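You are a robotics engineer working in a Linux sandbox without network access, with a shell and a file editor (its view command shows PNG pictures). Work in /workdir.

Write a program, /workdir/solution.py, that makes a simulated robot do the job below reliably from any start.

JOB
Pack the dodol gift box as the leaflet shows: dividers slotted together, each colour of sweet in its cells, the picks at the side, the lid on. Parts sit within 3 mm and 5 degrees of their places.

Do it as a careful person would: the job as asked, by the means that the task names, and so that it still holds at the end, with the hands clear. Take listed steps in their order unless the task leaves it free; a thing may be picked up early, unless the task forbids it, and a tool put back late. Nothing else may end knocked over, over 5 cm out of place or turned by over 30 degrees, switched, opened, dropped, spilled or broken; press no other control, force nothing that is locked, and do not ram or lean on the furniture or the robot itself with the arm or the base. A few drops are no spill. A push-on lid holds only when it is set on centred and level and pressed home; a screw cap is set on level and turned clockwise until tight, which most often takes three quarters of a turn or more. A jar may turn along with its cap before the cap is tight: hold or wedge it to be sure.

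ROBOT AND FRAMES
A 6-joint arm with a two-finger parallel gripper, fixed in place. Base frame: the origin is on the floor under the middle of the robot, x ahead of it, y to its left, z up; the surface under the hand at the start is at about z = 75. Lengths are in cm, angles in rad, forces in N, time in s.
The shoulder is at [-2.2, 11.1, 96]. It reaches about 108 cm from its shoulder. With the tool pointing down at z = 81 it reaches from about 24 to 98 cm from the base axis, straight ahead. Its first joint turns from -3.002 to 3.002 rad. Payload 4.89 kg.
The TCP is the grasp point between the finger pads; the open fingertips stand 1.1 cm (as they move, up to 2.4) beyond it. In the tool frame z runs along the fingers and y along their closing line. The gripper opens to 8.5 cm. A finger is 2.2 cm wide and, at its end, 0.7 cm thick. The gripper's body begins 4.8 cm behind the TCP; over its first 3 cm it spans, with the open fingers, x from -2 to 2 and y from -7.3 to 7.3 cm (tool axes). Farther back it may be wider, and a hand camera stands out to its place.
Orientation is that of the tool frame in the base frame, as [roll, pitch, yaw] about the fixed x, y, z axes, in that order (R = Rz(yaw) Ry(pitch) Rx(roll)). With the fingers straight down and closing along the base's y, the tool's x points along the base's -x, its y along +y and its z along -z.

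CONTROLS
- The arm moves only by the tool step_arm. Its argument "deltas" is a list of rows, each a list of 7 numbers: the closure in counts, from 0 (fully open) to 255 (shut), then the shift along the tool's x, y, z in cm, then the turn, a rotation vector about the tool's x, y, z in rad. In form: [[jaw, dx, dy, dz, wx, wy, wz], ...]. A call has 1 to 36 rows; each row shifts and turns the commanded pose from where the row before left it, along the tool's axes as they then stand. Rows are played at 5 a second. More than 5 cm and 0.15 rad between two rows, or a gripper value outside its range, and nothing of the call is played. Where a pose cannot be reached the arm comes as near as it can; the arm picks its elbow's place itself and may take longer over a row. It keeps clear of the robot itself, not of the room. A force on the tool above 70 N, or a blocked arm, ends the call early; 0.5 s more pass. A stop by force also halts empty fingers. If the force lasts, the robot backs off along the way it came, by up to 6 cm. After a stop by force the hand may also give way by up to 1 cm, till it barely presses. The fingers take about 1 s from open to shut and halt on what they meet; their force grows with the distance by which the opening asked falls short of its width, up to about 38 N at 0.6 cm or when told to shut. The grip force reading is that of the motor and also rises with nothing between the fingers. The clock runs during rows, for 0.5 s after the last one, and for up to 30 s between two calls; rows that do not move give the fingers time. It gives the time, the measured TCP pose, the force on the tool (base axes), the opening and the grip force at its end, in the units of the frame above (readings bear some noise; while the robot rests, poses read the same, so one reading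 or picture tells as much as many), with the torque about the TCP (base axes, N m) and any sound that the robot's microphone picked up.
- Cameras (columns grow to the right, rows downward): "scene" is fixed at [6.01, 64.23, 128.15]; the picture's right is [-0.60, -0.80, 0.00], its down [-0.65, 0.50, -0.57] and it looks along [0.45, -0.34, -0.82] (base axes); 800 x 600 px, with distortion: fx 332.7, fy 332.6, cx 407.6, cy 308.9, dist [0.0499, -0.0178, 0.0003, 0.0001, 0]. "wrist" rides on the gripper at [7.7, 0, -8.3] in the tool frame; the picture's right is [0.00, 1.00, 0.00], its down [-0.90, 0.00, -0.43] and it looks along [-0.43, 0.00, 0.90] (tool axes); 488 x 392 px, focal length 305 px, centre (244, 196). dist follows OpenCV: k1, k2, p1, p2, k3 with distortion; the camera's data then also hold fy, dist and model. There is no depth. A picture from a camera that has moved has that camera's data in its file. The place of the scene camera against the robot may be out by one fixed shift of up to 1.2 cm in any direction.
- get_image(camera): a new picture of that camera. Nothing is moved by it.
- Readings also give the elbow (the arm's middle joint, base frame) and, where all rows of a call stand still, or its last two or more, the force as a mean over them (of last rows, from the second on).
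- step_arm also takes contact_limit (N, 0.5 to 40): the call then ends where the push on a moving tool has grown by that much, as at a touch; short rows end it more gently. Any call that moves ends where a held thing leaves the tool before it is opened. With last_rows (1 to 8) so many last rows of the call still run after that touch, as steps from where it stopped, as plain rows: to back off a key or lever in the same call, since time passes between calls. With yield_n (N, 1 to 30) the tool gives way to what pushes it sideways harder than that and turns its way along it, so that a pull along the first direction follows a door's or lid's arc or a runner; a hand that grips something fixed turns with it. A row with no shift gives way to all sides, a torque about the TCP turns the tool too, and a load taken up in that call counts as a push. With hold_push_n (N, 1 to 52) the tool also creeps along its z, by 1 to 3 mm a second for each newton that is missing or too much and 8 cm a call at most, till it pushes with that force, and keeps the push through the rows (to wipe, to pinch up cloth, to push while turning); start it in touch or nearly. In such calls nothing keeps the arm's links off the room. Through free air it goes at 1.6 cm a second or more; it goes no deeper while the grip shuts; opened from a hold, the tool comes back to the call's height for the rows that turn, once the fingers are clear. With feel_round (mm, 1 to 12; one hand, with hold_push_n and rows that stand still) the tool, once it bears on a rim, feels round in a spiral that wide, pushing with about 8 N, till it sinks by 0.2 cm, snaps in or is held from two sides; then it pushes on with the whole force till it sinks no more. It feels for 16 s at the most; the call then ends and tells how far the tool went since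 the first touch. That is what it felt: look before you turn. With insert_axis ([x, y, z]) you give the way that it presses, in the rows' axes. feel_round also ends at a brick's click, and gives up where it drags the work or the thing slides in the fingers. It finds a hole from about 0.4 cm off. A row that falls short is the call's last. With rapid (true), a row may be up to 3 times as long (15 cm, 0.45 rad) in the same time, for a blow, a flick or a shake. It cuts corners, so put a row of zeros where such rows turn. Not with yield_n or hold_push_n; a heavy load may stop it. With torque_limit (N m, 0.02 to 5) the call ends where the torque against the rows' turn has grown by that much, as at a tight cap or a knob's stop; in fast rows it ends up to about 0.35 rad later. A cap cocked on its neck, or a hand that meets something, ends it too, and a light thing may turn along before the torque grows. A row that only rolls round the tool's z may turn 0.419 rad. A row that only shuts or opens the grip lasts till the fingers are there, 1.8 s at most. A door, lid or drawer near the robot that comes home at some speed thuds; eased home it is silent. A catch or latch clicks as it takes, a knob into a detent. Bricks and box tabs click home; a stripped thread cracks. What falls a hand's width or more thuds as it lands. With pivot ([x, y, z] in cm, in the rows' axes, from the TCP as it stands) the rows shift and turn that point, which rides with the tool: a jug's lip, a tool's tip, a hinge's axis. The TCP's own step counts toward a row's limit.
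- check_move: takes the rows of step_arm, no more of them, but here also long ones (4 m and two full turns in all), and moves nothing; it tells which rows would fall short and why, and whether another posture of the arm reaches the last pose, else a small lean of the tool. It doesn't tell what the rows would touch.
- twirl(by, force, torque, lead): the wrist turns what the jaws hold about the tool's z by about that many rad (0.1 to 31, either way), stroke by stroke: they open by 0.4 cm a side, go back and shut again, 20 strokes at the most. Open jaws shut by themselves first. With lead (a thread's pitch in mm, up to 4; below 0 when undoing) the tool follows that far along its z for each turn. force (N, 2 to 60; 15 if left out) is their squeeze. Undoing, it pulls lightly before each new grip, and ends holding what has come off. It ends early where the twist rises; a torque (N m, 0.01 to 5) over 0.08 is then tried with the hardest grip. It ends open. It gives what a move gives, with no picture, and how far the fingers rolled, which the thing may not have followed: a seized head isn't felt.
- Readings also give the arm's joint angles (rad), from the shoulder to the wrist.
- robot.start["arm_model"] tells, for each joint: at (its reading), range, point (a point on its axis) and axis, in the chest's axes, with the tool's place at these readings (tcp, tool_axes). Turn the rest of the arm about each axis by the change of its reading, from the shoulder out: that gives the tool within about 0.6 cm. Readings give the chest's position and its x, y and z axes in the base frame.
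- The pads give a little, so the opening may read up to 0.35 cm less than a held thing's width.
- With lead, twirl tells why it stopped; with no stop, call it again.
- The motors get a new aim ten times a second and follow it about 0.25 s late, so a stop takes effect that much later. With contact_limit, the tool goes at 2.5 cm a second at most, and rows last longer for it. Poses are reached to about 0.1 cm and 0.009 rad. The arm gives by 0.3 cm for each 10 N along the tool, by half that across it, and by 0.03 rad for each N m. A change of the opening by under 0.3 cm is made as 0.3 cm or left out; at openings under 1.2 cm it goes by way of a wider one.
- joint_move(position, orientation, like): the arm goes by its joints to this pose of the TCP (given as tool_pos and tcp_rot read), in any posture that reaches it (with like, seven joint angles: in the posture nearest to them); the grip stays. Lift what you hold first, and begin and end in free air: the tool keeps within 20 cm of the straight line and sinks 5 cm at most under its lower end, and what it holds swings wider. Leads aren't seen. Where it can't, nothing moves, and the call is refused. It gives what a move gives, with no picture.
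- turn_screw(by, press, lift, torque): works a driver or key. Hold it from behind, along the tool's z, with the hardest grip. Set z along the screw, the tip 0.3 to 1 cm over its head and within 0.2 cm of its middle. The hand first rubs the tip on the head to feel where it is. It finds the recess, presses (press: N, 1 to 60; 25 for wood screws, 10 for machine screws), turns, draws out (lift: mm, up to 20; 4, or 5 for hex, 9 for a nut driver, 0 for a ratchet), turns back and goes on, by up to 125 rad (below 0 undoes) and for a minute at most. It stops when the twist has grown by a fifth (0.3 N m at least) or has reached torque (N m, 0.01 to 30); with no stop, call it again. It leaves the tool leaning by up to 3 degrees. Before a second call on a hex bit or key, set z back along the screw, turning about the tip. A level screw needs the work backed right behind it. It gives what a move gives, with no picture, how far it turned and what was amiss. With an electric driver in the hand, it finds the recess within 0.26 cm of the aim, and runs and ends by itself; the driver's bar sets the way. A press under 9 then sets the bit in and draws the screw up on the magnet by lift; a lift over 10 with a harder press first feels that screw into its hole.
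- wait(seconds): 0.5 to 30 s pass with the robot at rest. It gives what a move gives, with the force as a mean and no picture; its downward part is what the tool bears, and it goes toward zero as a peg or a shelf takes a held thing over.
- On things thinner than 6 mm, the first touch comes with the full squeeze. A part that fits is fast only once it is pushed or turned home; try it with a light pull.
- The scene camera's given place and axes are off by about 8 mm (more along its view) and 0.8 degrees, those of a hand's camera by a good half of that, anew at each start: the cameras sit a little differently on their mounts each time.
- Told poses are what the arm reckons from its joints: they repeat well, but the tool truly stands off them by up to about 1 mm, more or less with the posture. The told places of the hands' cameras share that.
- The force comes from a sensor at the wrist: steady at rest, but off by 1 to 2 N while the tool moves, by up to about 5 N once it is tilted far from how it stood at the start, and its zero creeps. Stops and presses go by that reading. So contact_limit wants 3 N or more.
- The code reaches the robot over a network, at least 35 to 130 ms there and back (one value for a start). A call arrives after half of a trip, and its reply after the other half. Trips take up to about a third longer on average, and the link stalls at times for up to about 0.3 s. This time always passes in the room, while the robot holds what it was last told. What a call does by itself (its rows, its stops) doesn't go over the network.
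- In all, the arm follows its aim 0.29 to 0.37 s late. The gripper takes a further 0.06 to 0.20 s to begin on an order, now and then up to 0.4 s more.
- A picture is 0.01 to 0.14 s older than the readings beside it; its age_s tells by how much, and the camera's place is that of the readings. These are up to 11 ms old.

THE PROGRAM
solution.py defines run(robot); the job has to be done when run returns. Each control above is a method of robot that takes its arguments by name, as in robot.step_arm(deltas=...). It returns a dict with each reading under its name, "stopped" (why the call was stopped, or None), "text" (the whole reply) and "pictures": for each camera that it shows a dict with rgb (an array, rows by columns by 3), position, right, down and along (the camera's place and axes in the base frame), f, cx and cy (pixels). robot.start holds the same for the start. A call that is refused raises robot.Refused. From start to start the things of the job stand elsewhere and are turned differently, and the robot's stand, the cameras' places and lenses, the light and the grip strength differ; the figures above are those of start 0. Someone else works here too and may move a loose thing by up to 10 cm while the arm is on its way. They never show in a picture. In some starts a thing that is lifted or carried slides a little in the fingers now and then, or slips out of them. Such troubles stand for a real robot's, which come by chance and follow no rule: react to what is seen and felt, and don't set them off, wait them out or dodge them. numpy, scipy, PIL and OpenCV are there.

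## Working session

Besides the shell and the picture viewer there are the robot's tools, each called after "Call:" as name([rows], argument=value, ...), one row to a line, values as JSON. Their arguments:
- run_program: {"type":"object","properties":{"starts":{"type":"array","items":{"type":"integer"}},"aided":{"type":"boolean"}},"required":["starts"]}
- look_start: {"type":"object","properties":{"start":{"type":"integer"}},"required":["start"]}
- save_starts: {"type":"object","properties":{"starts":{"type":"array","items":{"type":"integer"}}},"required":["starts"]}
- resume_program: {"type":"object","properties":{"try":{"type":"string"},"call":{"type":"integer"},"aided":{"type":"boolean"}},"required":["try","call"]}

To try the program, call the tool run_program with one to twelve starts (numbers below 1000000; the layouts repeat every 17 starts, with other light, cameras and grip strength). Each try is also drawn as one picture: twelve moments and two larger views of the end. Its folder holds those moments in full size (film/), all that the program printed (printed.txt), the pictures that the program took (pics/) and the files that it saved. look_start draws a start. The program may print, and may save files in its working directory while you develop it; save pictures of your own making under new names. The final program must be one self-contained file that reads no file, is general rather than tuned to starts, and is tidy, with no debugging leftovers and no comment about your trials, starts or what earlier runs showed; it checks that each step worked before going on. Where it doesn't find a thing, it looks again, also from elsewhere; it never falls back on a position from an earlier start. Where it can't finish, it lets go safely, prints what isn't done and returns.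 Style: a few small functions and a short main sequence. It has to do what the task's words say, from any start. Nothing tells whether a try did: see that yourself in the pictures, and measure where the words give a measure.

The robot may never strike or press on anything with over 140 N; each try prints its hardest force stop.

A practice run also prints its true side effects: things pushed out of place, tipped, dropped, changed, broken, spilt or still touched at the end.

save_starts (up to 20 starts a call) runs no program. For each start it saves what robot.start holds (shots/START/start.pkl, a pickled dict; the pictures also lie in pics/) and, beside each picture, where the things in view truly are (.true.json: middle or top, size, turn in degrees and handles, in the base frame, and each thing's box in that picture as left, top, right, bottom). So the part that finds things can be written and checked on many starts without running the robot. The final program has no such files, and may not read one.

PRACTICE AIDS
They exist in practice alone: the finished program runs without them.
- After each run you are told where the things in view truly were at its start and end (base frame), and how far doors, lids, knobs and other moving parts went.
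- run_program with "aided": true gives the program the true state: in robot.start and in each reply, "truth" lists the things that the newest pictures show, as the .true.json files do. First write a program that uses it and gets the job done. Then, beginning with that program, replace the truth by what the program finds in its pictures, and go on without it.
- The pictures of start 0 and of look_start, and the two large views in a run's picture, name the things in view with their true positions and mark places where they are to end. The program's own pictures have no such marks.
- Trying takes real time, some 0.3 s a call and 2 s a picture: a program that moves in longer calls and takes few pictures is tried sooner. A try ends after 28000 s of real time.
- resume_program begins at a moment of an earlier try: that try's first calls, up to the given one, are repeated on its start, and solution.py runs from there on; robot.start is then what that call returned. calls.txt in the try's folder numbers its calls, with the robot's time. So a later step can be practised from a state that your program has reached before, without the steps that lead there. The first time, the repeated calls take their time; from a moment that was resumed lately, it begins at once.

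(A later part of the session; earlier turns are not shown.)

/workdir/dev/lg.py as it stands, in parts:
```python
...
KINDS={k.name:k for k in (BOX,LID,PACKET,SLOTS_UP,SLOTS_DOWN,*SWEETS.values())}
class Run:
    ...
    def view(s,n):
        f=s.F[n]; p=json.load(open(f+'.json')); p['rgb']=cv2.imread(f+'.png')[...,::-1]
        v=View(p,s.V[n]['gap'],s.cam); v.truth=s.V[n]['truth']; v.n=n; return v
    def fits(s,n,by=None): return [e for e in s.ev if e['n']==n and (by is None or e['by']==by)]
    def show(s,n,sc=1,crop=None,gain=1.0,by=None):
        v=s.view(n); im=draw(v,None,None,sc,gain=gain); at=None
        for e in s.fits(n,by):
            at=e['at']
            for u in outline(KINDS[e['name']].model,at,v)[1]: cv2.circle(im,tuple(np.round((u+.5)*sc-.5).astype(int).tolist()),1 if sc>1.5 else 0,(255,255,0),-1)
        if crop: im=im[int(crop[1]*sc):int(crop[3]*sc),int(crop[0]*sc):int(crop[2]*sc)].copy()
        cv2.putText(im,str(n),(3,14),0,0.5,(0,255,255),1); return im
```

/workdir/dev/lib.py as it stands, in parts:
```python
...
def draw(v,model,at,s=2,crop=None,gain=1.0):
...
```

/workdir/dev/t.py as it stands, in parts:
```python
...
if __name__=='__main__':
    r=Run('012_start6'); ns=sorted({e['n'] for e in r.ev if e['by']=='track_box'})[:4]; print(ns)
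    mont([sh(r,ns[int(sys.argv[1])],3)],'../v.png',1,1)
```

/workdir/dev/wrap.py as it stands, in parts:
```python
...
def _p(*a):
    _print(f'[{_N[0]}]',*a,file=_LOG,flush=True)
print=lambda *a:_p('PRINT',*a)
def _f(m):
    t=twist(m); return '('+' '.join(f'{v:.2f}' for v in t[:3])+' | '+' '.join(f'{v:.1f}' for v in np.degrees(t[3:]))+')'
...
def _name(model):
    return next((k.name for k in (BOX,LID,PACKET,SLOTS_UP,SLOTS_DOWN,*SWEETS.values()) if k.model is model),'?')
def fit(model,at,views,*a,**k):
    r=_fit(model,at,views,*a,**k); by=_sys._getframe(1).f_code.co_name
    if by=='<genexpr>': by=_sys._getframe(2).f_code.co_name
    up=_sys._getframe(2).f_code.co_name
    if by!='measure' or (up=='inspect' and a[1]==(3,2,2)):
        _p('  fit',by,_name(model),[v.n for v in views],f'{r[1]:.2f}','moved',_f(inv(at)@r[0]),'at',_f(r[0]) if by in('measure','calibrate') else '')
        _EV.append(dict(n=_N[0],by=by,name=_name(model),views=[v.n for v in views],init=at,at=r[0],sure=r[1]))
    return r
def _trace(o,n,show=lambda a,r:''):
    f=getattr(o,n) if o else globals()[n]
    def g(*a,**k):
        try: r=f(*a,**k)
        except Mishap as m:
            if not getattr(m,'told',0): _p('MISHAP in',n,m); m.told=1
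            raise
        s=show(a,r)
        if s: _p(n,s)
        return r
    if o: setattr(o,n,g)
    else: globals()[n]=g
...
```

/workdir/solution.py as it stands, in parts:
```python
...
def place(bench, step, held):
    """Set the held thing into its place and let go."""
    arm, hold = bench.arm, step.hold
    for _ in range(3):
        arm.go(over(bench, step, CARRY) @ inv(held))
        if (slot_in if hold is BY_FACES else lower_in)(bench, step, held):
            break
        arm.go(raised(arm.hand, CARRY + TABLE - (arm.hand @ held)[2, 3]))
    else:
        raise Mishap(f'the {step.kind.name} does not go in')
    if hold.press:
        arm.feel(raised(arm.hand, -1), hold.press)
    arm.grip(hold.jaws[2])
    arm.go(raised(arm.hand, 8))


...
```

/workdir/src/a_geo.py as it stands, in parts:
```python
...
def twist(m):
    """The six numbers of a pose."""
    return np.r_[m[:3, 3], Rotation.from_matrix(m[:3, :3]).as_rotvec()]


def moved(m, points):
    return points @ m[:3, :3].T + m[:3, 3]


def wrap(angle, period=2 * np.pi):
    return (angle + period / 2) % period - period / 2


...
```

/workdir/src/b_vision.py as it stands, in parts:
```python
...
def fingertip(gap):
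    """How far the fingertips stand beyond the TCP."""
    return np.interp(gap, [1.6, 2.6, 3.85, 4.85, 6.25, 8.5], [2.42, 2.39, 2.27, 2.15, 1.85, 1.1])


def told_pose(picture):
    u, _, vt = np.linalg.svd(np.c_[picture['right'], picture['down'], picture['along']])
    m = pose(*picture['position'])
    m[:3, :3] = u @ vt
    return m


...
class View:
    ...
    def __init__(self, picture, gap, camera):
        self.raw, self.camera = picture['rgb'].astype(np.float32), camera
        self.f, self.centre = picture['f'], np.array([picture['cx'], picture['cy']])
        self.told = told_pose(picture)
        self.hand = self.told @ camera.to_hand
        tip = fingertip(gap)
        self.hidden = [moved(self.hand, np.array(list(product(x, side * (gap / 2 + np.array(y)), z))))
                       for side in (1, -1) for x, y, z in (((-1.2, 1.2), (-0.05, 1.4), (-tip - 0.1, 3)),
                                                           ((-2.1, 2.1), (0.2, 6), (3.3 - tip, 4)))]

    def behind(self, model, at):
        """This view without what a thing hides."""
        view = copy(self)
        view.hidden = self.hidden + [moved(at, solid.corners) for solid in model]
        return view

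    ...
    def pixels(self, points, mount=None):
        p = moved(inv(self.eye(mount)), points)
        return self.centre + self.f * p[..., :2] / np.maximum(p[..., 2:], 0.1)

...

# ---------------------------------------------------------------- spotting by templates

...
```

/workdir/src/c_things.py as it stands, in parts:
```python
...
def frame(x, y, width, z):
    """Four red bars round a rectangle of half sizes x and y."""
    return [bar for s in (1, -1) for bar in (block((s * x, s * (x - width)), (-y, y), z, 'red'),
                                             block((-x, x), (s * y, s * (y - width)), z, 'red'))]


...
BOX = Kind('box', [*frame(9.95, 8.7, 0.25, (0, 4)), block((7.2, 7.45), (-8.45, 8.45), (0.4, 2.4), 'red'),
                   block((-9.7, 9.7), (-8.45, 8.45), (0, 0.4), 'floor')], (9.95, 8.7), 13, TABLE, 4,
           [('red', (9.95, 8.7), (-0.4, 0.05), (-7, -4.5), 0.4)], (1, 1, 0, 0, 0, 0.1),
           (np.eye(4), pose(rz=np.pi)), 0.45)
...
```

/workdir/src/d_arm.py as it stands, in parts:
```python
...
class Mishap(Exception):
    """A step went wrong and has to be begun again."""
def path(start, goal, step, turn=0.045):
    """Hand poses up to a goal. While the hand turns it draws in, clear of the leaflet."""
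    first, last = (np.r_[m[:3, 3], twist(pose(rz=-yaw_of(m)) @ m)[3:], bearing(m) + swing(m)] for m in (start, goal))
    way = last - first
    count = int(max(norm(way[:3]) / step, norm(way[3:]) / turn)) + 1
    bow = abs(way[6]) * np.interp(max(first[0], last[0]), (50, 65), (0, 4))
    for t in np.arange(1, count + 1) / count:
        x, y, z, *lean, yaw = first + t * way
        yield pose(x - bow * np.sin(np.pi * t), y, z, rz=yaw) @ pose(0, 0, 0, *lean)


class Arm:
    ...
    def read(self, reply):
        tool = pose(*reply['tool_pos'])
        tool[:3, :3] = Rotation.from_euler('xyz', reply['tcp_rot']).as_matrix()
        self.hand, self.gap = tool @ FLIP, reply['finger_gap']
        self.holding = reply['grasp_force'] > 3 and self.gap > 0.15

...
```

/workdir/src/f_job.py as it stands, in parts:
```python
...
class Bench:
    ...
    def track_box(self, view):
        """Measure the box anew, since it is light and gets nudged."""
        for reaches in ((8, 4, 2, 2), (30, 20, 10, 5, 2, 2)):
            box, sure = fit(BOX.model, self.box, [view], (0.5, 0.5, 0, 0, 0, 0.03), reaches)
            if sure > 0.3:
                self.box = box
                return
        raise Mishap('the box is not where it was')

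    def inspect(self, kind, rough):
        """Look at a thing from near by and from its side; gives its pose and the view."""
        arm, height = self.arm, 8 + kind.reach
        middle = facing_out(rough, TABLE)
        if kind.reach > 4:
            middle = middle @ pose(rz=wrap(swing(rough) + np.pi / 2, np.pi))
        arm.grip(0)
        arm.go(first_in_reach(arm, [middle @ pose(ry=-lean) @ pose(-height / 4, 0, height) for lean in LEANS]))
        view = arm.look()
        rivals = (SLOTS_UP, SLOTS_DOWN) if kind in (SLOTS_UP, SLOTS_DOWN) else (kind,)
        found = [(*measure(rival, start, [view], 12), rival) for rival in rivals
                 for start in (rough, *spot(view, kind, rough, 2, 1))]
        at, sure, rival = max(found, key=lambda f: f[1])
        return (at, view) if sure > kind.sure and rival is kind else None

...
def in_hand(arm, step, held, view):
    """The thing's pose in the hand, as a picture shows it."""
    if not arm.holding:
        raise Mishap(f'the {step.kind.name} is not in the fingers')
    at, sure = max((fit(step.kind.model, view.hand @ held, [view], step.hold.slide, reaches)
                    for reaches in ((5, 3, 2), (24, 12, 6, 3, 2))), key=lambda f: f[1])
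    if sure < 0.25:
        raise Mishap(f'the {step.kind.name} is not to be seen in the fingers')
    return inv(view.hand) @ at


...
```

```bash
cd /workdir; show(){ awk -v a=$2 -v b=$3 '{n=substr($1,2,length($1)-2)+0; if(n>=a && n<=b) print}' runs/013_start$1/log.txt | grep -v "in_hand" | cut -c1-190; echo; }; show 1 30 40; show 2 33 70; show 6 33 130; show 5 33 61
```

```text
[30] feel short 0.07 z 4.11 F [-0.1, 0.5, 0.5]
[31] grip 255 gap 0.29 20.2N t 85.5 [47.33, 43.41, 79.1]
[33] pick divider with slots up held (0.73 -0.03 -3.19 | 0.0 0.2 -179.7)
[34]   STOP stopped in row 30: the held thing left the tool; the command t 94.7 [54.49, 19.42, 83.7] F [-0.2, 1.4, 0.5] T [-0.2, -0.01, 0.01] gap 0.0
[34] MISHAP in pack a move was stopped
[34] PRINT Trying again: a move was stopped.
[36] PRINT Not done: divider with slots up, divider with slots up, divider with slots down, divider with slots down
[37] real 135

[33] pick divider with slots up held (0.85 -0.00 -3.33 | 0.1 -0.2 0.4)
[35]   fit track_box box [35] 0.88 moved (-0.01 0.02 0.00 | 0.0 0.0 0.1) at 
[37] feel short 0.07 z 5.96 F [0.2, 0.4, 0.4]
[38] feel short 0.03 z 6.01 F [-0.3, 0.2, 0.1]
[39]   fit track_box box [39] 0.51 moved (-0.19 0.17 0.00 | 0.0 0.0 -0.8) at 
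[40] feel short 0.09 z 5.90 F [-0.2, 0.2, 0.1]
[42] shake_down z 4.79 F [-0.2, 1.2, 2.5] T [-0.09, -0.03, 0.03]
[43]   STOP stopped in row 4: the force on the tool changed by as much a t 116.5 [65.38, 18.6, 79.69] F [-0.1, 0.5, 0.4] T [-0.02, -0.07, 0.01] gap 0.28
[43] feel short 0.97 z 4.69 F [-0.1, 0.5, 0.4]
[46]   fit track_box box [46] 0.87 moved (-0.35 -0.05 0.00 | 0.0 0.0 0.9) at 
[48] feel short 0.03 z 5.97 F [0.0, 0.2, 0.6]
[49] feel short 0.09 z 6.01 F [-0.6, 0.2, 0.6]
[50]   fit track_box box [50] 0.49 moved (-0.08 0.18 0.00 | 0.0 0.0 -0.4) at 
[51] feel short 0.03 z 5.91 F [-0.4, -0.3, 0.5]
[53] shake_down z 4.89 F [0.2, 0.7, 0.3] T [-0.08, 0.04, -0.01]
[54]   STOP stopped in row 3: the force on the tool changed by as much a t 140.9 [64.95, 18.6, 79.7] F [-0.1, 0.9, 1.1] T [-0.05, -0.01, 0.04] gap 0.28
[54] feel short 0.99 z 4.70 F [-0.1, 0.9, 1.1]
[57]   fit track_box box [57] 0.52 moved (-0.36 0.02 0.00 | 0.0 0.0 -0.2) at 
[59] feel short 0.10 z 6.09 F [0.2, 0.6, 0.4]
[60] feel short 0.06 z 5.93 F [-0.1, 0.3, 0.2]
[61]   fit track_box box [61] 0.49 moved (0.02 0.13 0.00 | 0.0 0.0 -0.4) at 
[62] feel short 0.09 z 5.93 F [0.0, 0.2, 0.1]
[64] shake_down z 4.82 F [-0.3, 0.4, 0.2] T [-0.07, -0.03, -0.01]
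[65]   STOP stopped in row 3: the force on the tool changed by as much a t 165.3 [64.66, 18.84, 79.72] F [-0.2, 0.7, 1.2] T [-0.03, -0.09, 0.03] gap 0.28
[65] feel short 0.99 z 4.72 F [-0.2, 0.7, 1.2]
[66] MISHAP in pack the divider with slots up does not go in
[66] PRINT Trying again: the divider with slots up does not go in.
[68] PRINT Not done: divider with slots up, divider with slots up, divider with slots down, divider with slots down
[69] real 203

[33] pick divider with slots up held (1.13 0.03 -3.29 | -0.7 0.1 179.5)
[36]   fit track_box box [36] 0.82 moved (-0.07 -0.03 0.00 | 0.0 0.0 0.0) at 
[38] feel short 0.05 z 5.90 F [-0.4, -0.7, 0.7]
[39] feel short 0.02 z 5.94 F [0.0, -0.4, 0.5]
[40]   fit track_box box [40] 0.73 moved (-0.01 0.01 0.00 | 0.0 0.0 0.2) at 
[41] feel short 0.15 z 5.91 F [-0.2, 0.0, 0.2]
[43] shake_down z 4.73 F [-0.3, -0.7, 0.2] T [0.1, -0.05, 0.01]
[44] feel short 0.10 z 3.76 F [-0.1, -1.3, 2.1]
[47]   fit track_box box [47] 0.87 moved (0.06 0.15 0.00 | 0.0 0.0 -0.0) at 
[47]   fit check divider with slots up [47] 0.95 moved (-0.04 -0.05 0.00 | 0.0 0.0 -0.1) at 
[47] pack DONE divider with slots up ===========
[51]   fit measure divider with slots up [51] 0.92 moved (0.00 0.02 0.01 | 0.9 -0.0 -0.0) at (60.74 58.67 75.77 | -0.3 -0.2 89.2)
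[51]   fit measure divider with slots up [51] 0.92 moved (0.00 0.00 -0.00 | 0.1 0.0 -0.0) at (60.74 58.67 75.77 | -0.2 -0.1 89.3)
[51]   fit measure divider with slots down [51] 0.74 moved (0.00 0.02 0.01 | 1.0 0.0 -0.0) at (60.75 58.68 75.76 | -0.3 -0.1 89.2)
[51]   fit measure divider with slots down [51] 0.74 moved (0.00 0.00 0.00 | 0.1 0.1 -0.1) at (60.74 58.67 75.76 | -0.1 -0.1 89.3)
[54]   fit pick divider with slots up [51, 54] 0.91 moved (-0.01 -0.03 0.04 | -0.5 -0.1 -0.1) at 
[54]   fit pick divider with slots up [54] 0.79 moved (-0.01 -0.00 0.00 | -0.0 -0.0 0.0) at 
[56] feel short 0.06 z 4.10 F [0.2, -0.5, 1.1]
[57] grip 255 gap 0.32 15.2N t 143.7 [60.63, 57.9, 79.09]
[59] pick divider with slots up held (1.02 0.03 -3.28 | -0.1 -0.1 179.4)
[62]   fit track_box box [62] 0.73 moved (0.09 0.08 0.00 | 0.0 0.0 -0.1) at 
[64] feel short 0.03 z 5.92 F [0.6, -0.6, 0.6]
[65] feel short 0.05 z 5.88 F [-0.1, -0.3, 0.6]
[66]   fit track_box box [66] 0.64 moved (-0.01 -0.11 0.00 | 0.0 0.0 -0.3) at 
[67] feel short 0.10 z 5.88 F [-0.4, -0.8, 0.4]
[69] shake_down z 4.74 F [0.2, -0.9, 0.3] T [0.13, -0.01, -0.01]
[70] feel short 0.12 z 3.78 F [1.1, -1.6, 3.3]
[73]   fit track_box box [73] 0.84 moved (0.07 0.23 0.00 | 0.0 0.0 -0.5) at 
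[73]   fit check divider with slots up [73] 0.96 moved (0.03 -0.04 0.00 | 0.0 0.0 0.1) at 
[73] pack DONE divider with slots up ===========
[77]   fit measure divider with slots up [77] 0.69 moved (0.00 0.03 0.00 | 1.2 0.0 -0.0) at (64.79 58.66 75.79 | -0.4 -0.7 89.3)
[77]   fit measure divider with slots up [77] 0.69 moved (0.00 0.00 0.00 | -0.0 -0.0 -0.0) at (64.79 58.66 75.79 | -0.3 -0.6 89.3)
[77]   fit measure divider with slots down [77] 0.84 moved (-0.00 0.03 0.00 | 1.1 -0.0 -0.0) at (64.79 58.67 75.80 | -0.5 -0.7 89.3)
[77]   fit measure divider with slots down [77] 0.84 moved (0.00 0.00 -0.00 | 0.0 0.0 -0.0) at (64.79 58.66 75.79 | -0.3 -0.6 89.3)
[80]   fit pick divider with slots down [77, 80] 0.87 moved (0.02 0.06 0.09 | 0.8 0.1 -0.1) at 
[80]   fit pick divider with slots down [80] 0.80 moved (0.00 -0.00 0.00 | 0.0 0.0 -0.0) at 
[82] feel short 0.11 z 4.24 F [0.2, -1.0, 0.7]
[83] grip 255 gap 0.32 14.7N t 198.4 [64.71, 57.9, 79.17]
[85] pick divider with slots down held (1.04 0.03 -3.29 | -0.2 0.1 -0.4)
[88]   fit track_box box [88] 0.79 moved (0.02 0.01 0.00 | 0.0 0.0 0.0) at 
[90] feel short 0.05 z 5.98 F [0.4, -1.1, 0.2]
[91] feel short 0.02 z 5.95 F [-0.4, -1.1, 1.0]
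[92]   fit track_box box [92] 0.91 moved (0.11 -0.03 0.00 | 0.0 0.0 -2.3) at 
[93] feel short 0.10 z 5.92 F [0.2, -1.1, 0.4]
[95] shake_down z 4.73 F [-0.7, -1.0, 0.8] T [0.05, -0.11, 0.01]
[96] feel short 0.17 z 3.81 F [0.0, -0.4, 3.8]
[99]   fit track_box box [99] 0.88 moved (-0.12 -0.01 0.00 | 0.0 0.0 -0.4) at 
[99]   fit check divider with slots down [99] 0.83 moved (0.00 -0.02 0.00 | 0.0 0.0 0.0) at 
[99] pack DONE divider with slots down ===========
[103]   fit measure divider with slots up [103] 0.69 moved (-0.01 0.02 0.00 | 0.8 -0.1 0.1) at (68.86 58.67 75.76 | -0.6 -0.0 89.0)
[103]   fit measure divider with slots up [103] 0.70 moved (0.00 -0.00 -0.00 | 0.0 -0.0 0.0) at (68.86 58.67 75.74 | -0.3 -0.2 89.1)
[103]   fit measure divider with slots down [103] 0.89 moved (-0.00 0.02 0.00 | 0.8 -0.1 0.1) at (68.86 58.67 75.76 | -0.6 -0.1 89.0)
[103]   fit measure divider with slots down [103] 0.89 moved (0.00 0.00 0.00 | 0.0 0.0 -0.0) at (68.86 58.67 75.75 | -0.4 -0.2 89.1)
[106]   fit pick divider with slots down [103, 106] 0.90 moved (0.00 0.06 0.08 | 0.8 -0.3 0.1) at 
[106]   fit pick divider with slots down [106] 0.84 moved (0.01 -0.00 0.00 | -0.0 0.0 -0.0) at 
[108] feel short 0.13 z 4.17 F [-0.1, -1.0, 1.0]
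[109] grip 255 gap 0.32 15.1N t 253.6 [68.83, 57.87, 79.17]
[111] pick divider with slots down held (1.07 0.04 -3.33 | -0.3 0.1 -0.4)
[114]   fit track_box box [114] 0.76 moved (0.05 -0.10 0.00 | 0.0 0.0 0.0) at 
[116] feel short 0.11 z 6.09 F [0.0, 0.0, 0.9]
[117] feel short 0.09 z 5.90 F [-0.7, -0.2, 0.3]
[118]   fit track_box box [118] 0.60 moved (-0.35 -0.19 0.00 | 0.0 0.0 -1.5) at 
[119] feel short 0.03 z 5.90 F [-0.1, -0.9, 0.5]
[121] shake_down z 4.74 F [0.3, 0.0, 0.6] T [0.03, 0.02, 0.01]
[122] feel short 0.04 z 3.76 F [-0.6, -1.8, 2.6]
[125]   fit track_box box [125] 0.87 moved (0.09 -0.13 0.00 | 0.0 0.0 -0.2) at 
[125]   fit check divider with slots down [125] 0.84 moved (0.05 0.09 0.00 | 0.0 0.0 -0.1) at 
[125] pack DONE divider with slots down ===========
[126] real 328

[33] pick divider with slots up held (0.64 0.00 -3.35 | 0.1 -0.7 179.7)
[36]   fit track_box box [36] 0.81 moved (-0.02 -0.02 0.00 | 0.0 0.0 0.2) at 
[38] feel short 0.05 z 5.99 F [-0.3, -0.2, 1.3]
[39] feel short 0.10 z 6.00 F [-0.3, 0.6, 0.0]
[40]   fit track_box box [40] 0.77 moved (0.02 0.06 0.00 | 0.0 0.0 -0.1) at 
[41] feel short 0.20 z 5.98 F [-0.1, 0.2, 0.1]
[43] shake_down z 4.73 F [-0.5, -0.2, 0.2] T [0.05, -0.07, 0.0]
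[44] feel short 0.04 z 3.75 F [1.2, 1.1, 0.0]
[47]   fit track_box box [47] 0.89 moved (0.04 0.12 0.00 | 0.0 0.0 0.1) at 
[47]   fit check divider with slots up [47] 0.94 moved (-0.01 0.05 0.00 | 0.0 0.0 -0.4) at 
[47] pack DONE divider with slots up ===========
[51]   fit measure divider with slots up [51] 0.91 moved (0.00 0.02 0.01 | 0.8 -0.1 0.0) at (50.90 52.34 75.79 | -0.3 -0.7 89.2)
[51]   fit measure divider with slots up [51] 0.91 moved (0.00 0.00 0.00 | 0.0 -0.0 -0.0) at (50.90 52.34 75.79 | -0.2 -0.6 89.2)
[51]   fit measure divider with slots down [51] 0.75 moved (0.00 0.02 0.00 | 0.8 0.1 -0.1) at (50.90 52.36 75.79 | -0.6 -0.3 88.9)
[51]   fit measure divider with slots down [51] 0.75 moved (0.00 0.00 -0.00 | 0.0 0.1 -0.1) at (50.90 52.36 75.79 | -0.5 -0.2 88.9)
[54]   fit pick divider with slots up [51, 54] 0.91 moved (-0.01 0.00 -0.00 | -0.1 -0.4 -0.2) at 
[54]   fit pick divider with slots up [54] 0.78 moved (-0.00 0.00 0.00 | 0.0 -0.0 -0.0) at 
[56] feel short 0.06 z 4.05 F [-0.8, 0.7, 0.4]
[57] grip 255 gap 0.32 17.2N t 145.4 [50.85, 51.58, 79.06]
[58]   STOP stopped in row 7: the held thing left the tool; the commande t 147.1 [50.73, 51.55, 83.74] F [-0.3, 0.5, 0.3] T [-0.06, -0.05, -0.01] gap 0.0
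[58] MISHAP in pick a move was stopped
[58] PRINT Trying again: a move was stopped.
[60] PRINT Not done: divider with slots up, divider with slots down, divider with slots down
[61] real 179
```

```bash
cd /workdir/dev && cat > t14.py <<'E'
from lg import *
ims=[]
for d,n in (('013_start2',35),('013_start2',39),('013_start3',35),('013_start3',39)):
    R=Run(d); 
    if n not in R.V: n=min(k for k in R.V if k>n)
    print(d,n,twist(R.cam.mount))
    ims.append(R.show(n,2,gain=1.2))
cv2.imwrite('../v.png',np.vstack([np.hstack(ims[:2]),np.hstack(ims[2:])]))
E
rm -f ../v.png; OMP_NUM_THREADS=1 python3 t14.py
```

```text
013_start2 35 [-0.243 -0.269 -0.255  0.001 -0.002 -0.008]
013_start2 39 [-0.243 -0.269 -0.255  0.001 -0.002 -0.008]
013_start3 36 [ 0.289  0.157  0.348 -0.003  0.     0.004]
013_start3 40 [ 0.289  0.157  0.348 -0.003  0.     0.004]
```

View /workdir/v.png

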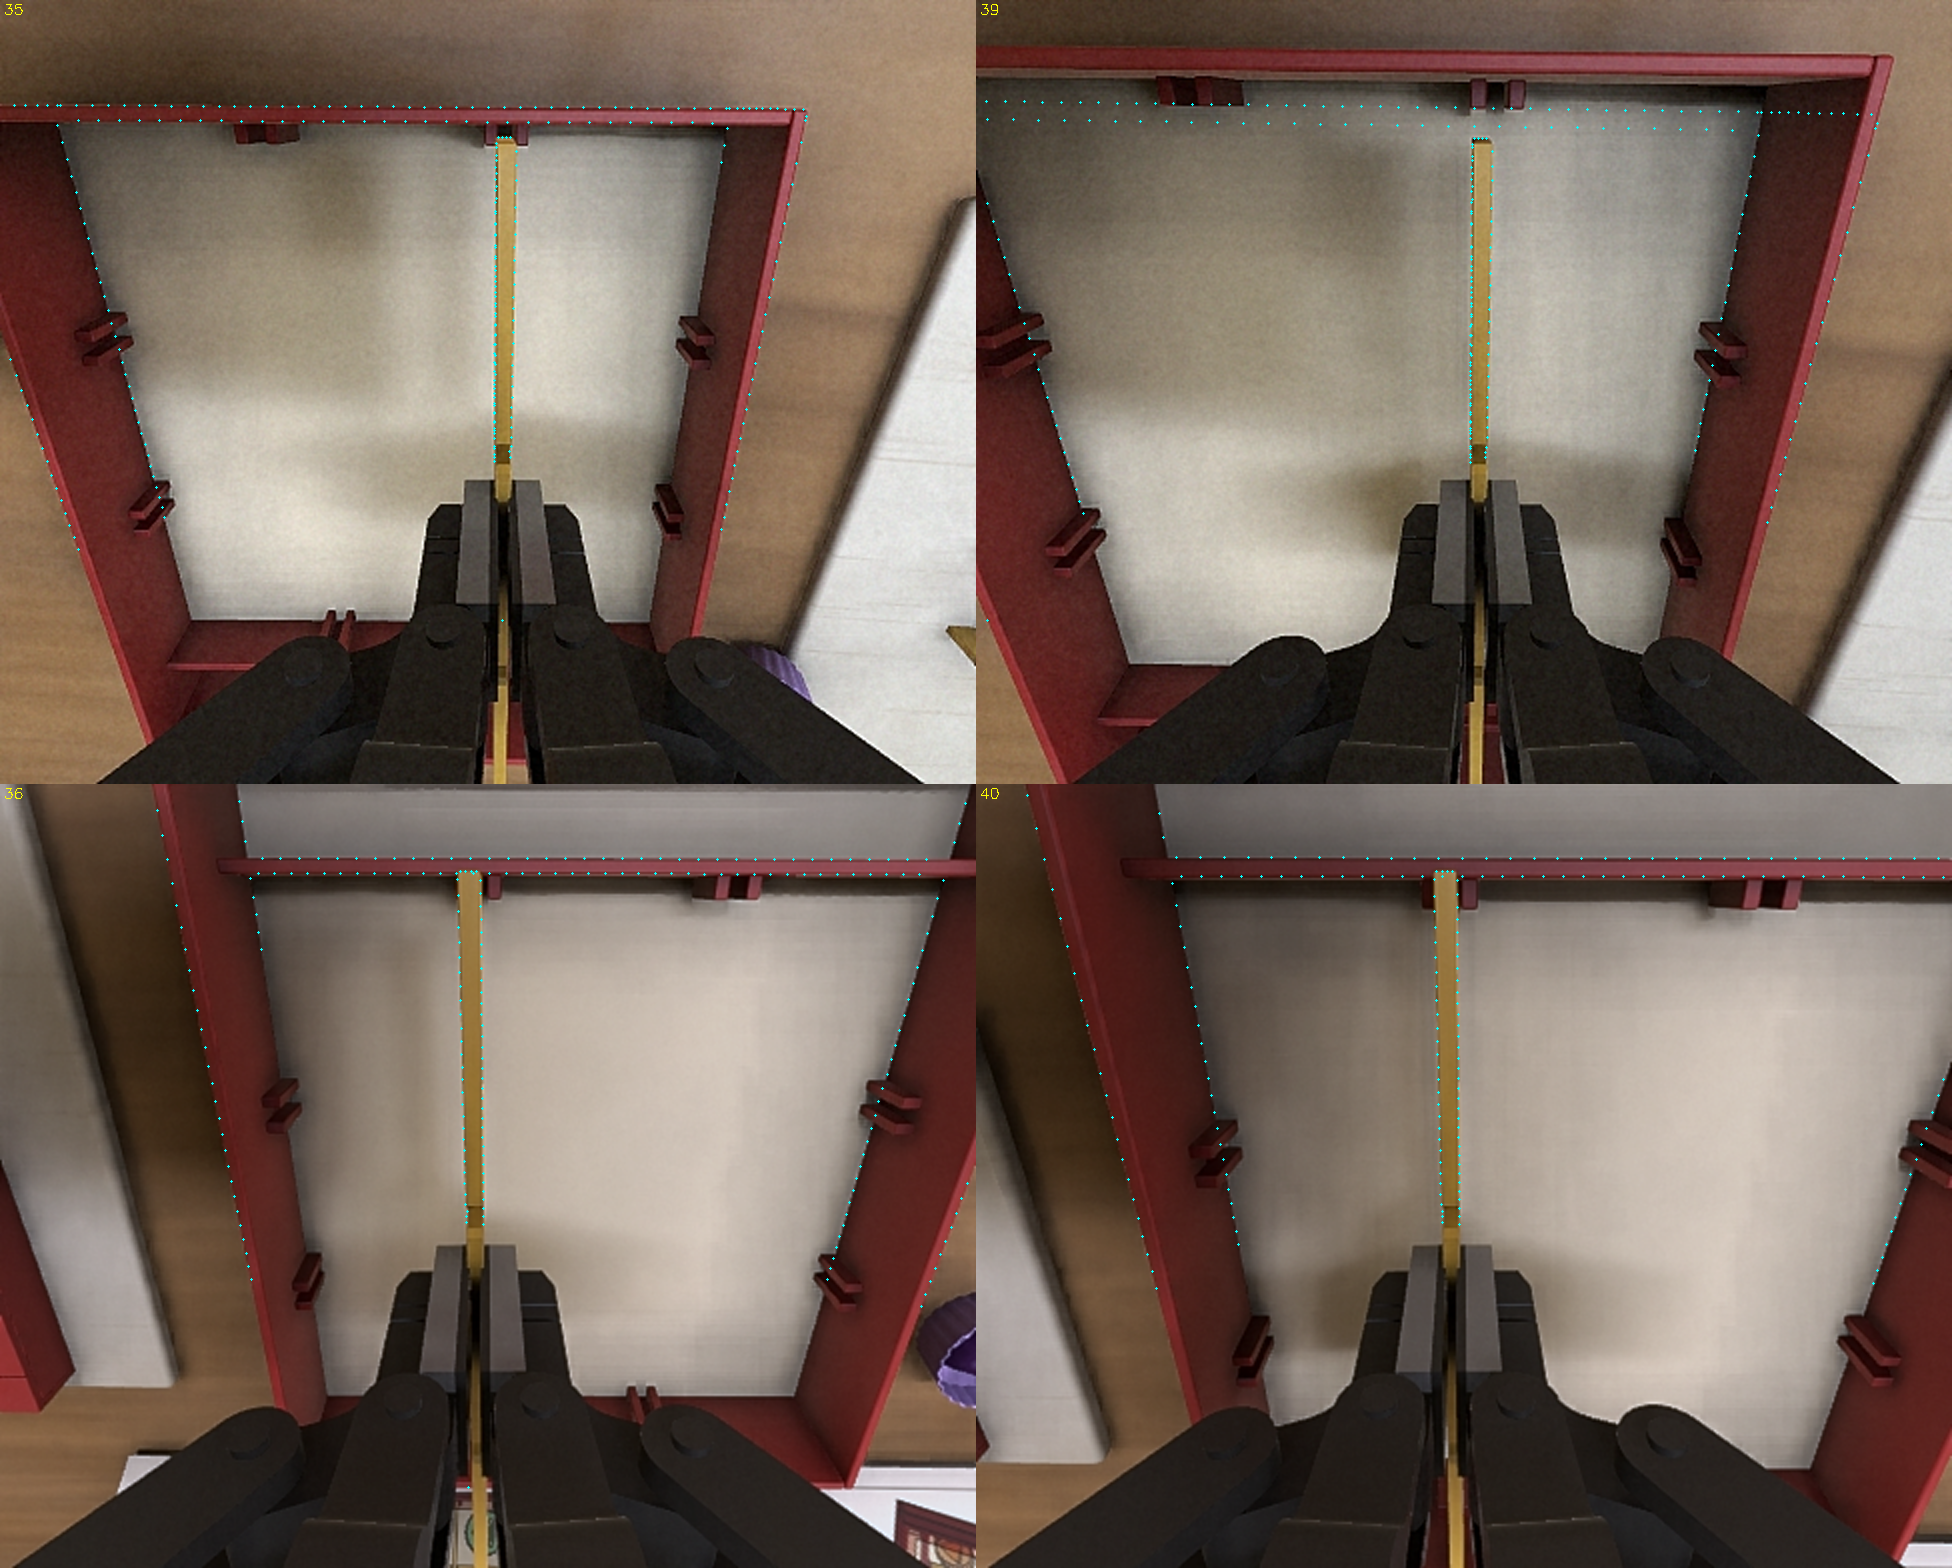

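```bash
cd /workdir/dev && cat > t15.py <<'E'
from lg import *
def masks(hand,gap):
    tip=fingertip(gap); g=gap/2; out=[]
    for side in (1,-1):
        for x,yz in ((1.2,[(g-.05,-tip-.1),(g+.75,-tip-.1),(g+.75,5),(g-.05,5)]),
                     (.85,[(g,.5-tip),(g+1.5,.5-tip),(g+1.7,4-tip),(g,4-tip)]),
                     (.85,[(g,3.9-tip),(g+3.1,4.1-tip),(6.6+gap/8,6),(1,6)]),
                     (2.0,[(g,4-tip),(g+1.4,4-tip),(2.2,6),(min(g,.6),6)])):
            out.append(moved(hand,np.array([(s*x,side*y,z) for s in (1,-1) for y,z in yz])))
    return out
ims=[]
for d,gaps in (('012_start4',(.3,.6,1.6,2.6,3.8,4.7,8.5)),('012_start6',(3.8,8.5))):
    R=Run(d)
    for g in gaps:
        ns=[n for n,v in R.V.items() if abs(v['gap']-g)<.13]
        if not ns: continue
        v=R.view(ns[len(ns)//2]); im=draw(v,None,None,1.3,gain=1.5)
        for c in masks(v.hand,R.V[v.n]['gap']): cv2.polylines(im,[cv2.convexHull(np.int32(v.pixels(c)*1.3))],True,(0,255,0),1)
        cv2.putText(im,str(g),(3,214),0,0.6,(0,255,255),2); ims.append(im[195:])
while len(ims)%3: ims.append(ims[0]*0)
cv2.imwrite('../v.png',np.vstack([np.hstack(ims[k:k+3]) for k in range(0,len(ims),3)]))
E
rm -f ../v.png; OMP_NUM_THREADS=1 python3 t15.py
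```

```text
(no output)
```

View /workdir/v.png

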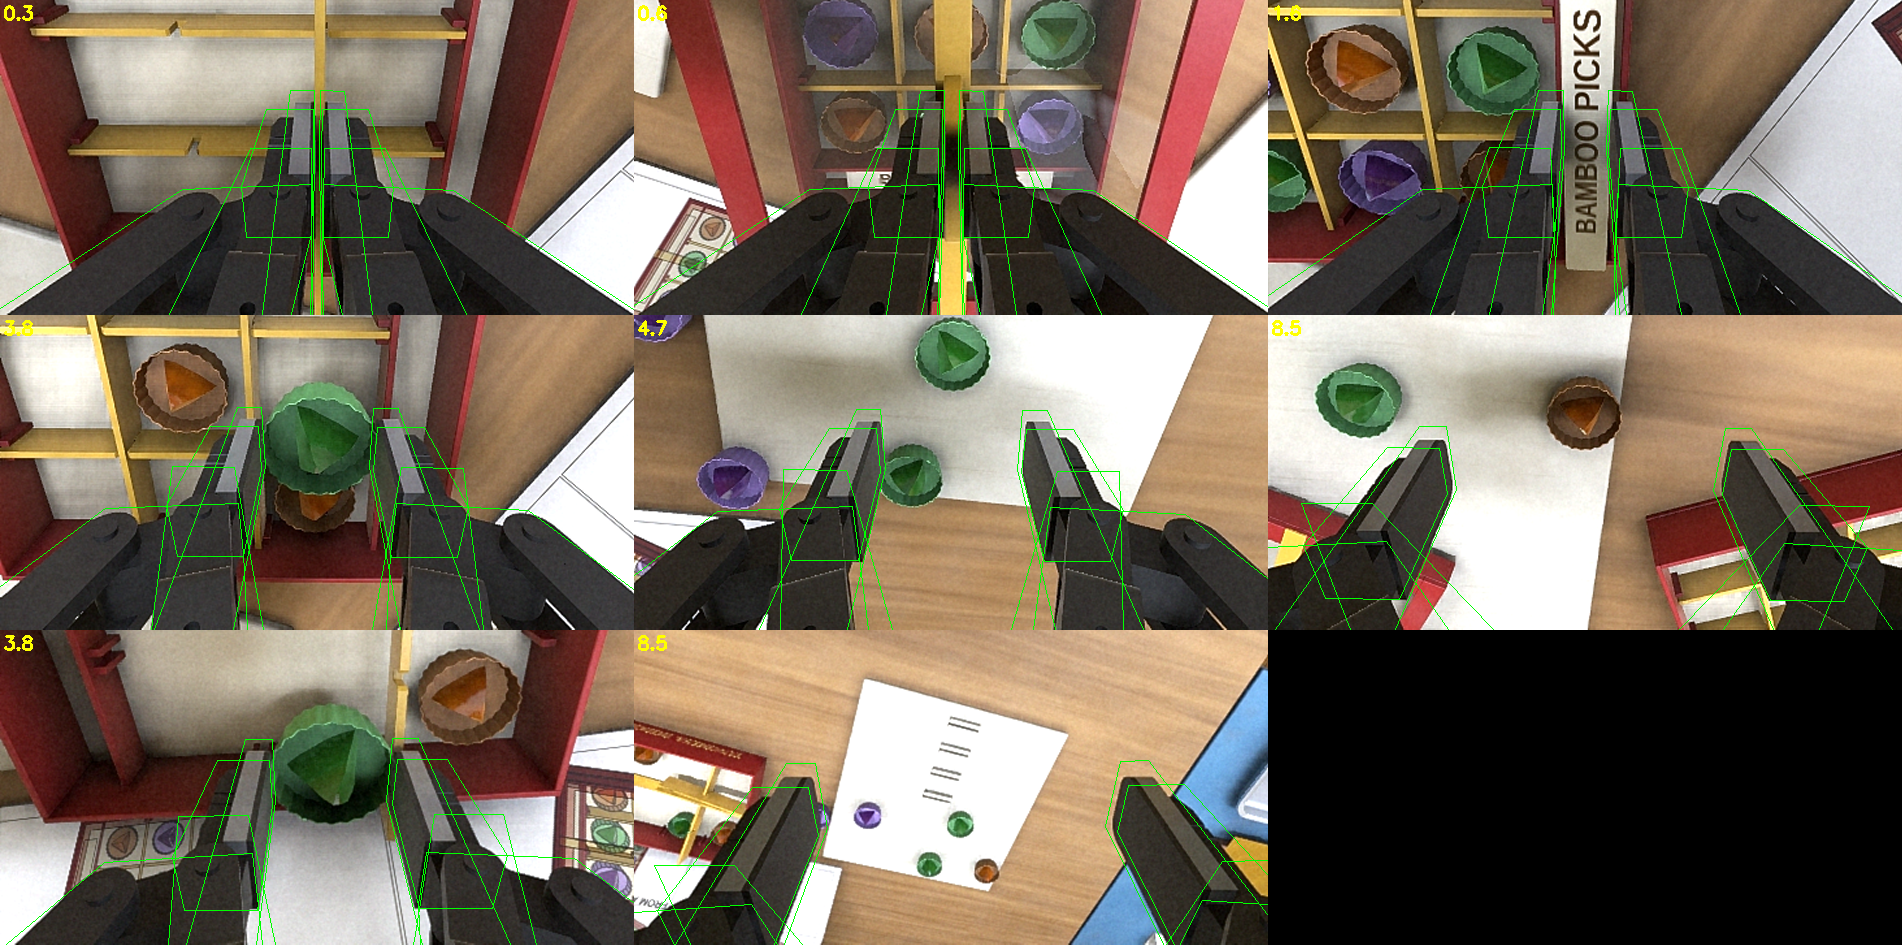

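```bash
cd /workdir && python3 - <<'E'
p='/workdir/src/b_vision.py'; s=open(p).read()
a=s.index("        tip = fingertip(gap)\n"); b=s.index("    def behind")
s=s[:a]+"        self.hidden = [moved(self.hand, corners) for corners in finger_parts(gap)]\n\n"+s[b:]
s=s.replace('''def told_pose(''','''def finger_parts(gap):
    """The corners of each finger's pad, back and link, in the hand's frame."""
    y, z = gap / 2, -fingertip(gap)
    parts = ((1.2, ((y - 0.05, z - 0.05), (y + 0.75, z - 0.05), (y + 0.75, 5), (y - 0.05, 5))),
             (0.85, ((y, z + 0.5), (y + 1.5, z + 0.5), (y + 1.7, z + 4), (y, z + 4))),
             (0.85, ((y, z + 3.9), (y + 3.1, z + 4.1), (6.6 + y / 4, 6), (1, 6))))
    return [np.array([(sx * x, sy * a, b) for sx in (1, -1) for a, b in side]) for sy in (1, -1) for x, side in parts]


def told_pose(''')
open(p,'w').write(s)
p='/workdir/src/d_arm.py'; s=open(p).read()
s=s.replace("bow = abs(way[6]) * np.interp(max(first[0], last[0]), (50, 65), (0, 4))","bow = max(abs(way[6]) - 0.6, 0) * np.interp(max(first[0], last[0]), (50, 65), (0, 5))")
open(p,'w').write(s)
p='/workdir/src/f_job.py'; s=open(p).read()
a=s.index("        for reaches in ((8, 4, 2, 2), (30"); b=s.index("    def inspect")
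s=s[:a]+'''        box, sure = refit(BOX.model, self.box, view, (0.5, 0.5, 0, 0, 0, 0.03))
        if sure < 0.3:
            raise Mishap('the box is not where it was')
        self.box = box

'''+s[b:]
s=s.replace('''max((fit(step.kind.model, view.hand @ held, [view], step.hold.slide, reaches)
                    for reaches in ((5, 3, 2), (24, 12, 6, 3, 2))), key=lambda f: f[1])''',"refit(step.kind.model, view.hand @ held, view, step.hold.slide)")
open(p,'w').write(s)
p='/workdir/src/b_vision.py'; s=open(p).read()
s=s.replace('''# ---------------------------------------------------------------- spotting''','''def refit(model, at, view, freedom):
    """Fit a thing that has most likely stayed where it was, but may have moved."""
    return max((fit(model, at, [view], freedom, reaches) for reaches in ((6, 3, 2, 2), (32, 24, 12, 6, 3, 2))),
               key=lambda f: f[1])


# ---------------------------------------------------------------- spotting''')
open(p,'w').write(s)
p='/workdir/dev/wrap.py'; s=open(p).read()
s=s.replace("    if by=='<genexpr>': by=_sys._getframe(2).f_code.co_name\n","    if by=='<genexpr>': return r\n")
s=s.replace("def _trace(","""_refit=refit
def refit(model,at,view,*a,**k):
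    r=_refit(model,at,view,*a,**k); by=_sys._getframe(1).f_code.co_name
    _p('  fit',by,_name(model),[view.n],f'{r[1]:.2f}','moved',_f(inv(at)@r[0]))
    _EV.append(dict(n=_N[0],by=by,name=_name(model),views=[view.n],init=at,at=r[0],sure=r[1])); return r
def _trace(""")
open(p,'w').write(s)
E
cat > dev/t16.py <<'E'
# re-run calibration + line-up box fits offline: compare 3-DoF and 6-DoF fits
from lg import *
for d in sys.argv[1:]:
    R=Run(d); cal=[n for n,v in R.V.items() if v['by']=='calibrate']
    old=R.cam.mount.copy(); views=[R.view(n) for n in cal]; box=R.fits(cal[-1],'calibrate')[-1]['at']
    box,sure=fit(BOX.model,box,views,(2,2,0,0,0,.1),(4,2,2),(0.6,)*3+(0.015,)*3)
    print(d,'old',twist(old)*[1,1,1,1e3,1e3,1e3],'new',twist(R.cam.mount)*[1,1,1,1e3,1e3,1e3],round(sure,2))
    for e in [e for e in R.ev if e['by']=='track_box'][:7]:
        v=R.view(e['n']); h=R.fits(e['n'],'in_hand')
        if h: v=v.behind(KINDS[h[0]['name']].model,h[0]['at'])
        b3,s3=refit(BOX.model,e['at'],v,(.5,.5,0,0,0,.03)); b6,s6=fit(BOX.model,b3,[v],(.5,.5,.5,.03,.03,.03),(3,2,2))
        print('  ',e['n'],f"{e['sure']:.2f}",twist(inv(e['at'])@b3)[[0,1,5]]*[1,1,1e3],f'{s3:.2f}',twist(inv(b3)@b6)*[1,1,1,1e3,1e3,1e3],f'{s6:.2f}')
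E
cd dev; OMP_NUM_THREADS=1 python3 t16.py 013_start2 013_start3 013_start6 013_start7 012_start5
```

```text
013_start2 old [-0.243 -0.269 -0.255  0.745 -2.153 -8.02 ] new [-0.264 -0.269 -0.255  0.721 -1.073 -9.622] 0.94
   35 0.88 [ 0.004 -0.001  1.47 ] 0.88 [ 0.001  0.006  0.016 -1.255 -2.3    0.014] 0.87
   39 0.51 [-0.781  0.008  3.486] 0.91 [ 0.01   0.036  0.005 -7.293 -2.35   1.414] 0.95
   46 0.87 [0.006 0.    1.415] 0.87 [ 0.01   0.011  0.014 -1.061 -3.269  1.219] 0.88
   50 0.49 [-0.907 -0.002  1.38 ] 0.93 [ 0.006  0.034 -0.024 -8.322 -2.761 -0.113] 0.94
   57 0.52 [-0.512  0.004  2.688] 0.88 [ 0.013  0.011  0.02  -0.77  -3.039  1.018] 0.96
   61 0.49 [-1.045  0.005  3.13 ] 0.91 [ 0.008  0.035 -0.005 -7.88  -2.252  0.998] 0.95
013_start3 old [ 0.289  0.157  0.348 -3.032  0.135  3.989] new [ 0.301  0.158  0.348 -2.978 -0.504  4.867] 0.89
   36 0.84 [-0.01  -0.006 -0.462] 0.86 [ 0.004  0.014  0.03  -0.019  1.298 -1.298] 0.90
   40 0.77 [-0.009 -0.014  1.196] 0.82 [ 0.003  0.022  0.012 -5.128  0.883 -2.396] 0.84
   47 0.88 [-0.005 -0.002 -0.982] 0.90 [-0.002  0.007  0.001 -1.796  1.369 -0.361] 0.91
   51 0.49 [-0.251  0.002 -1.412] 0.85 [ 0.002  0.017 -0.003 -4.653 -0.319 -0.877] 0.84
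   58 0.89 [-0.005 -0.001 -1.005] 0.91 [-0.001  0.002 -0.003 -0.436  0.896 -0.069] 0.91
   62 0.85 [-0.005 -0.001 -0.841] 0.87 [-0.002  0.025 -0.008 -6.268  0.937 -0.727] 0.88
013_start6 old [-0.36  -0.146  0.396  4.654 -1.019 11.047] new [-0.347 -0.144  0.396  4.773 -1.847 12.735] 0.94
   36 0.82 [-0.008 -0.    -1.556] 0.82 [ 0.006 -0.012  0.055  5.534 -1.354 -0.933] 0.85
   40 0.73 [-0.022  0.018 -4.606] 0.71 [-0.009 -0.016  0.043 -1.541 -3.817 -3.005] 0.76
   47 0.87 [ 0.001  0.003 -1.847] 0.87 [-0.002 -0.006  0.036  8.969 -2.333 -0.864] 0.90
   62 0.73 [-0.012 -0.002 -0.04 ] 0.71 [ 0.021 -0.062  0.059  3.98  -1.969 -1.725] 0.88
   66 0.64 [ 0.005  0.017 -3.431] 0.71 [ 0.013 -0.046  0.03  11.544 -0.959  5.84 ] 0.80
   73 0.84 [ 0.    -0.    -1.163] 0.84 [ 0.013 -0.027  0.026  4.78  -1.655 -1.809] 0.91
   88 0.79 [-0.002  0.009 -1.145] 0.83 [-0.015 -0.008  0.042 -2.396 -0.642 -1.503] 0.86
013_start7 old [ 0.044 -0.569 -0.155  2.238 -6.467 -3.888] new [ 0.048 -0.573 -0.156  2.106 -6.676 -3.676] 0.96
   36 0.90 [-0.001 -0.002 -0.161] 0.91 [-0.001 -0.003  0.032  3.366  0.965 -0.971] 0.92
   40 0.86 [ 0.002 -0.002 -0.17 ] 0.81 [-0.004 -0.006  0.029 -0.967  1.559 -0.363] 0.89
   47 0.86 [ 0.001 -0.003  0.041] 0.87 [ 0.004 -0.009  0.062 11.195 -0.718 -0.761] 0.90
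   61 0.88 [ 0.     0.001 -0.291] 0.88 [ 0.003 -0.007  0.015  2.092 -0.63   0.463] 0.90
   65 0.73 [ 0.004  0.013 -1.96 ] 0.78 [-0.    -0.014  0.011  8.089 -0.376  1.651] 0.86
   72 0.87 [-0.002 -0.004  0.71 ] 0.87 [ 0.007 -0.028  0.024  5.909 -0.428 -0.635] 0.93
   87 0.63 [ 0.    -0.147 -0.346] 0.74 [-0.007 -0.008  0.026 -0.035  0.624 -0.462] 0.77
012_start5 old [ 0.094  0.05  -0.23  -6.01  -0.716  7.159] new [ 0.118  0.052 -0.228 -5.924 -1.943  8.71 ] 0.91
   36 0.90 [-0.021 -0.    -1.638] 0.89 [ 0.006  0.012  0.022 -0.791  3.902 -1.542] 0.94
   45 0.85 [-0.008 -0.003 -1.765] 0.86 [-0.006  0.023  0.013 -4.283  1.818 -2.367] 0.90
   54 0.78 [-0.006 -0.006 -2.208] 0.79 [ 0.002  0.033  0.024 -5.659  1.533 -2.851] 0.87
   58 0.84 [-0.008  0.002 -2.23 ] 0.85 [-0.003  0.023  0.008 -4.354  2.237 -2.181] 0.89
   63 0.85 [-0.007  0.002 -2.419] 0.86 [-0.015  0.021  0.006 -4.429  2.406 -2.221] 0.89
   73 0.77 [-0.007 -0.034 -0.615] 0.77 [-0.01   0.045  0.047 -5.614  1.557 -4.141] 0.91
   80 0.84 [-0.009 -0.016 -0.54 ] 0.83 [-0.008  0.035  0.027 -5.264  2.214 -3.398] 0.93
```

```bash
cd /workdir && cat > mk.sh <<'E'
#!/bin/sh
# ./mk.sh final | ./mk.sh [extra dev files...]
cd /workdir; if [ "$1" = final ]; then cat src/*.py > solution.py; else cat src/*.py dev/wrap.py "$@" > solution.py; fi; python3 -c "import solution" && wc -l solution.py
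E
echo "STEPS[:]=STEPS[:4]" > dev/only4.py; ./mk.sh dev/only4.py; n=$(grep -n "for _ in range(3):" solution.py | tail -1 | cut -d: -f1); sed -i "${n}s/range(3)/range(2)/" solution.py
cat > dev/sh.sh <<'E'
#!/bin/sh
# sh.sh run_start from to [exclude regex]
awk -v a=$2 -v b=$3 '{n=substr($1,2,length($1)-2)+0; if(n>=a && n<=b) print}' /workdir/runs/$1/log.txt | grep -v -E "${4:-XXXX}" | sed 's/divider with slots/div/; s/the force on the tool changed by as much a*/force/' | cut -c1-180
E
chmod +x dev/sh.sh
```

```text
900 solution.py
```

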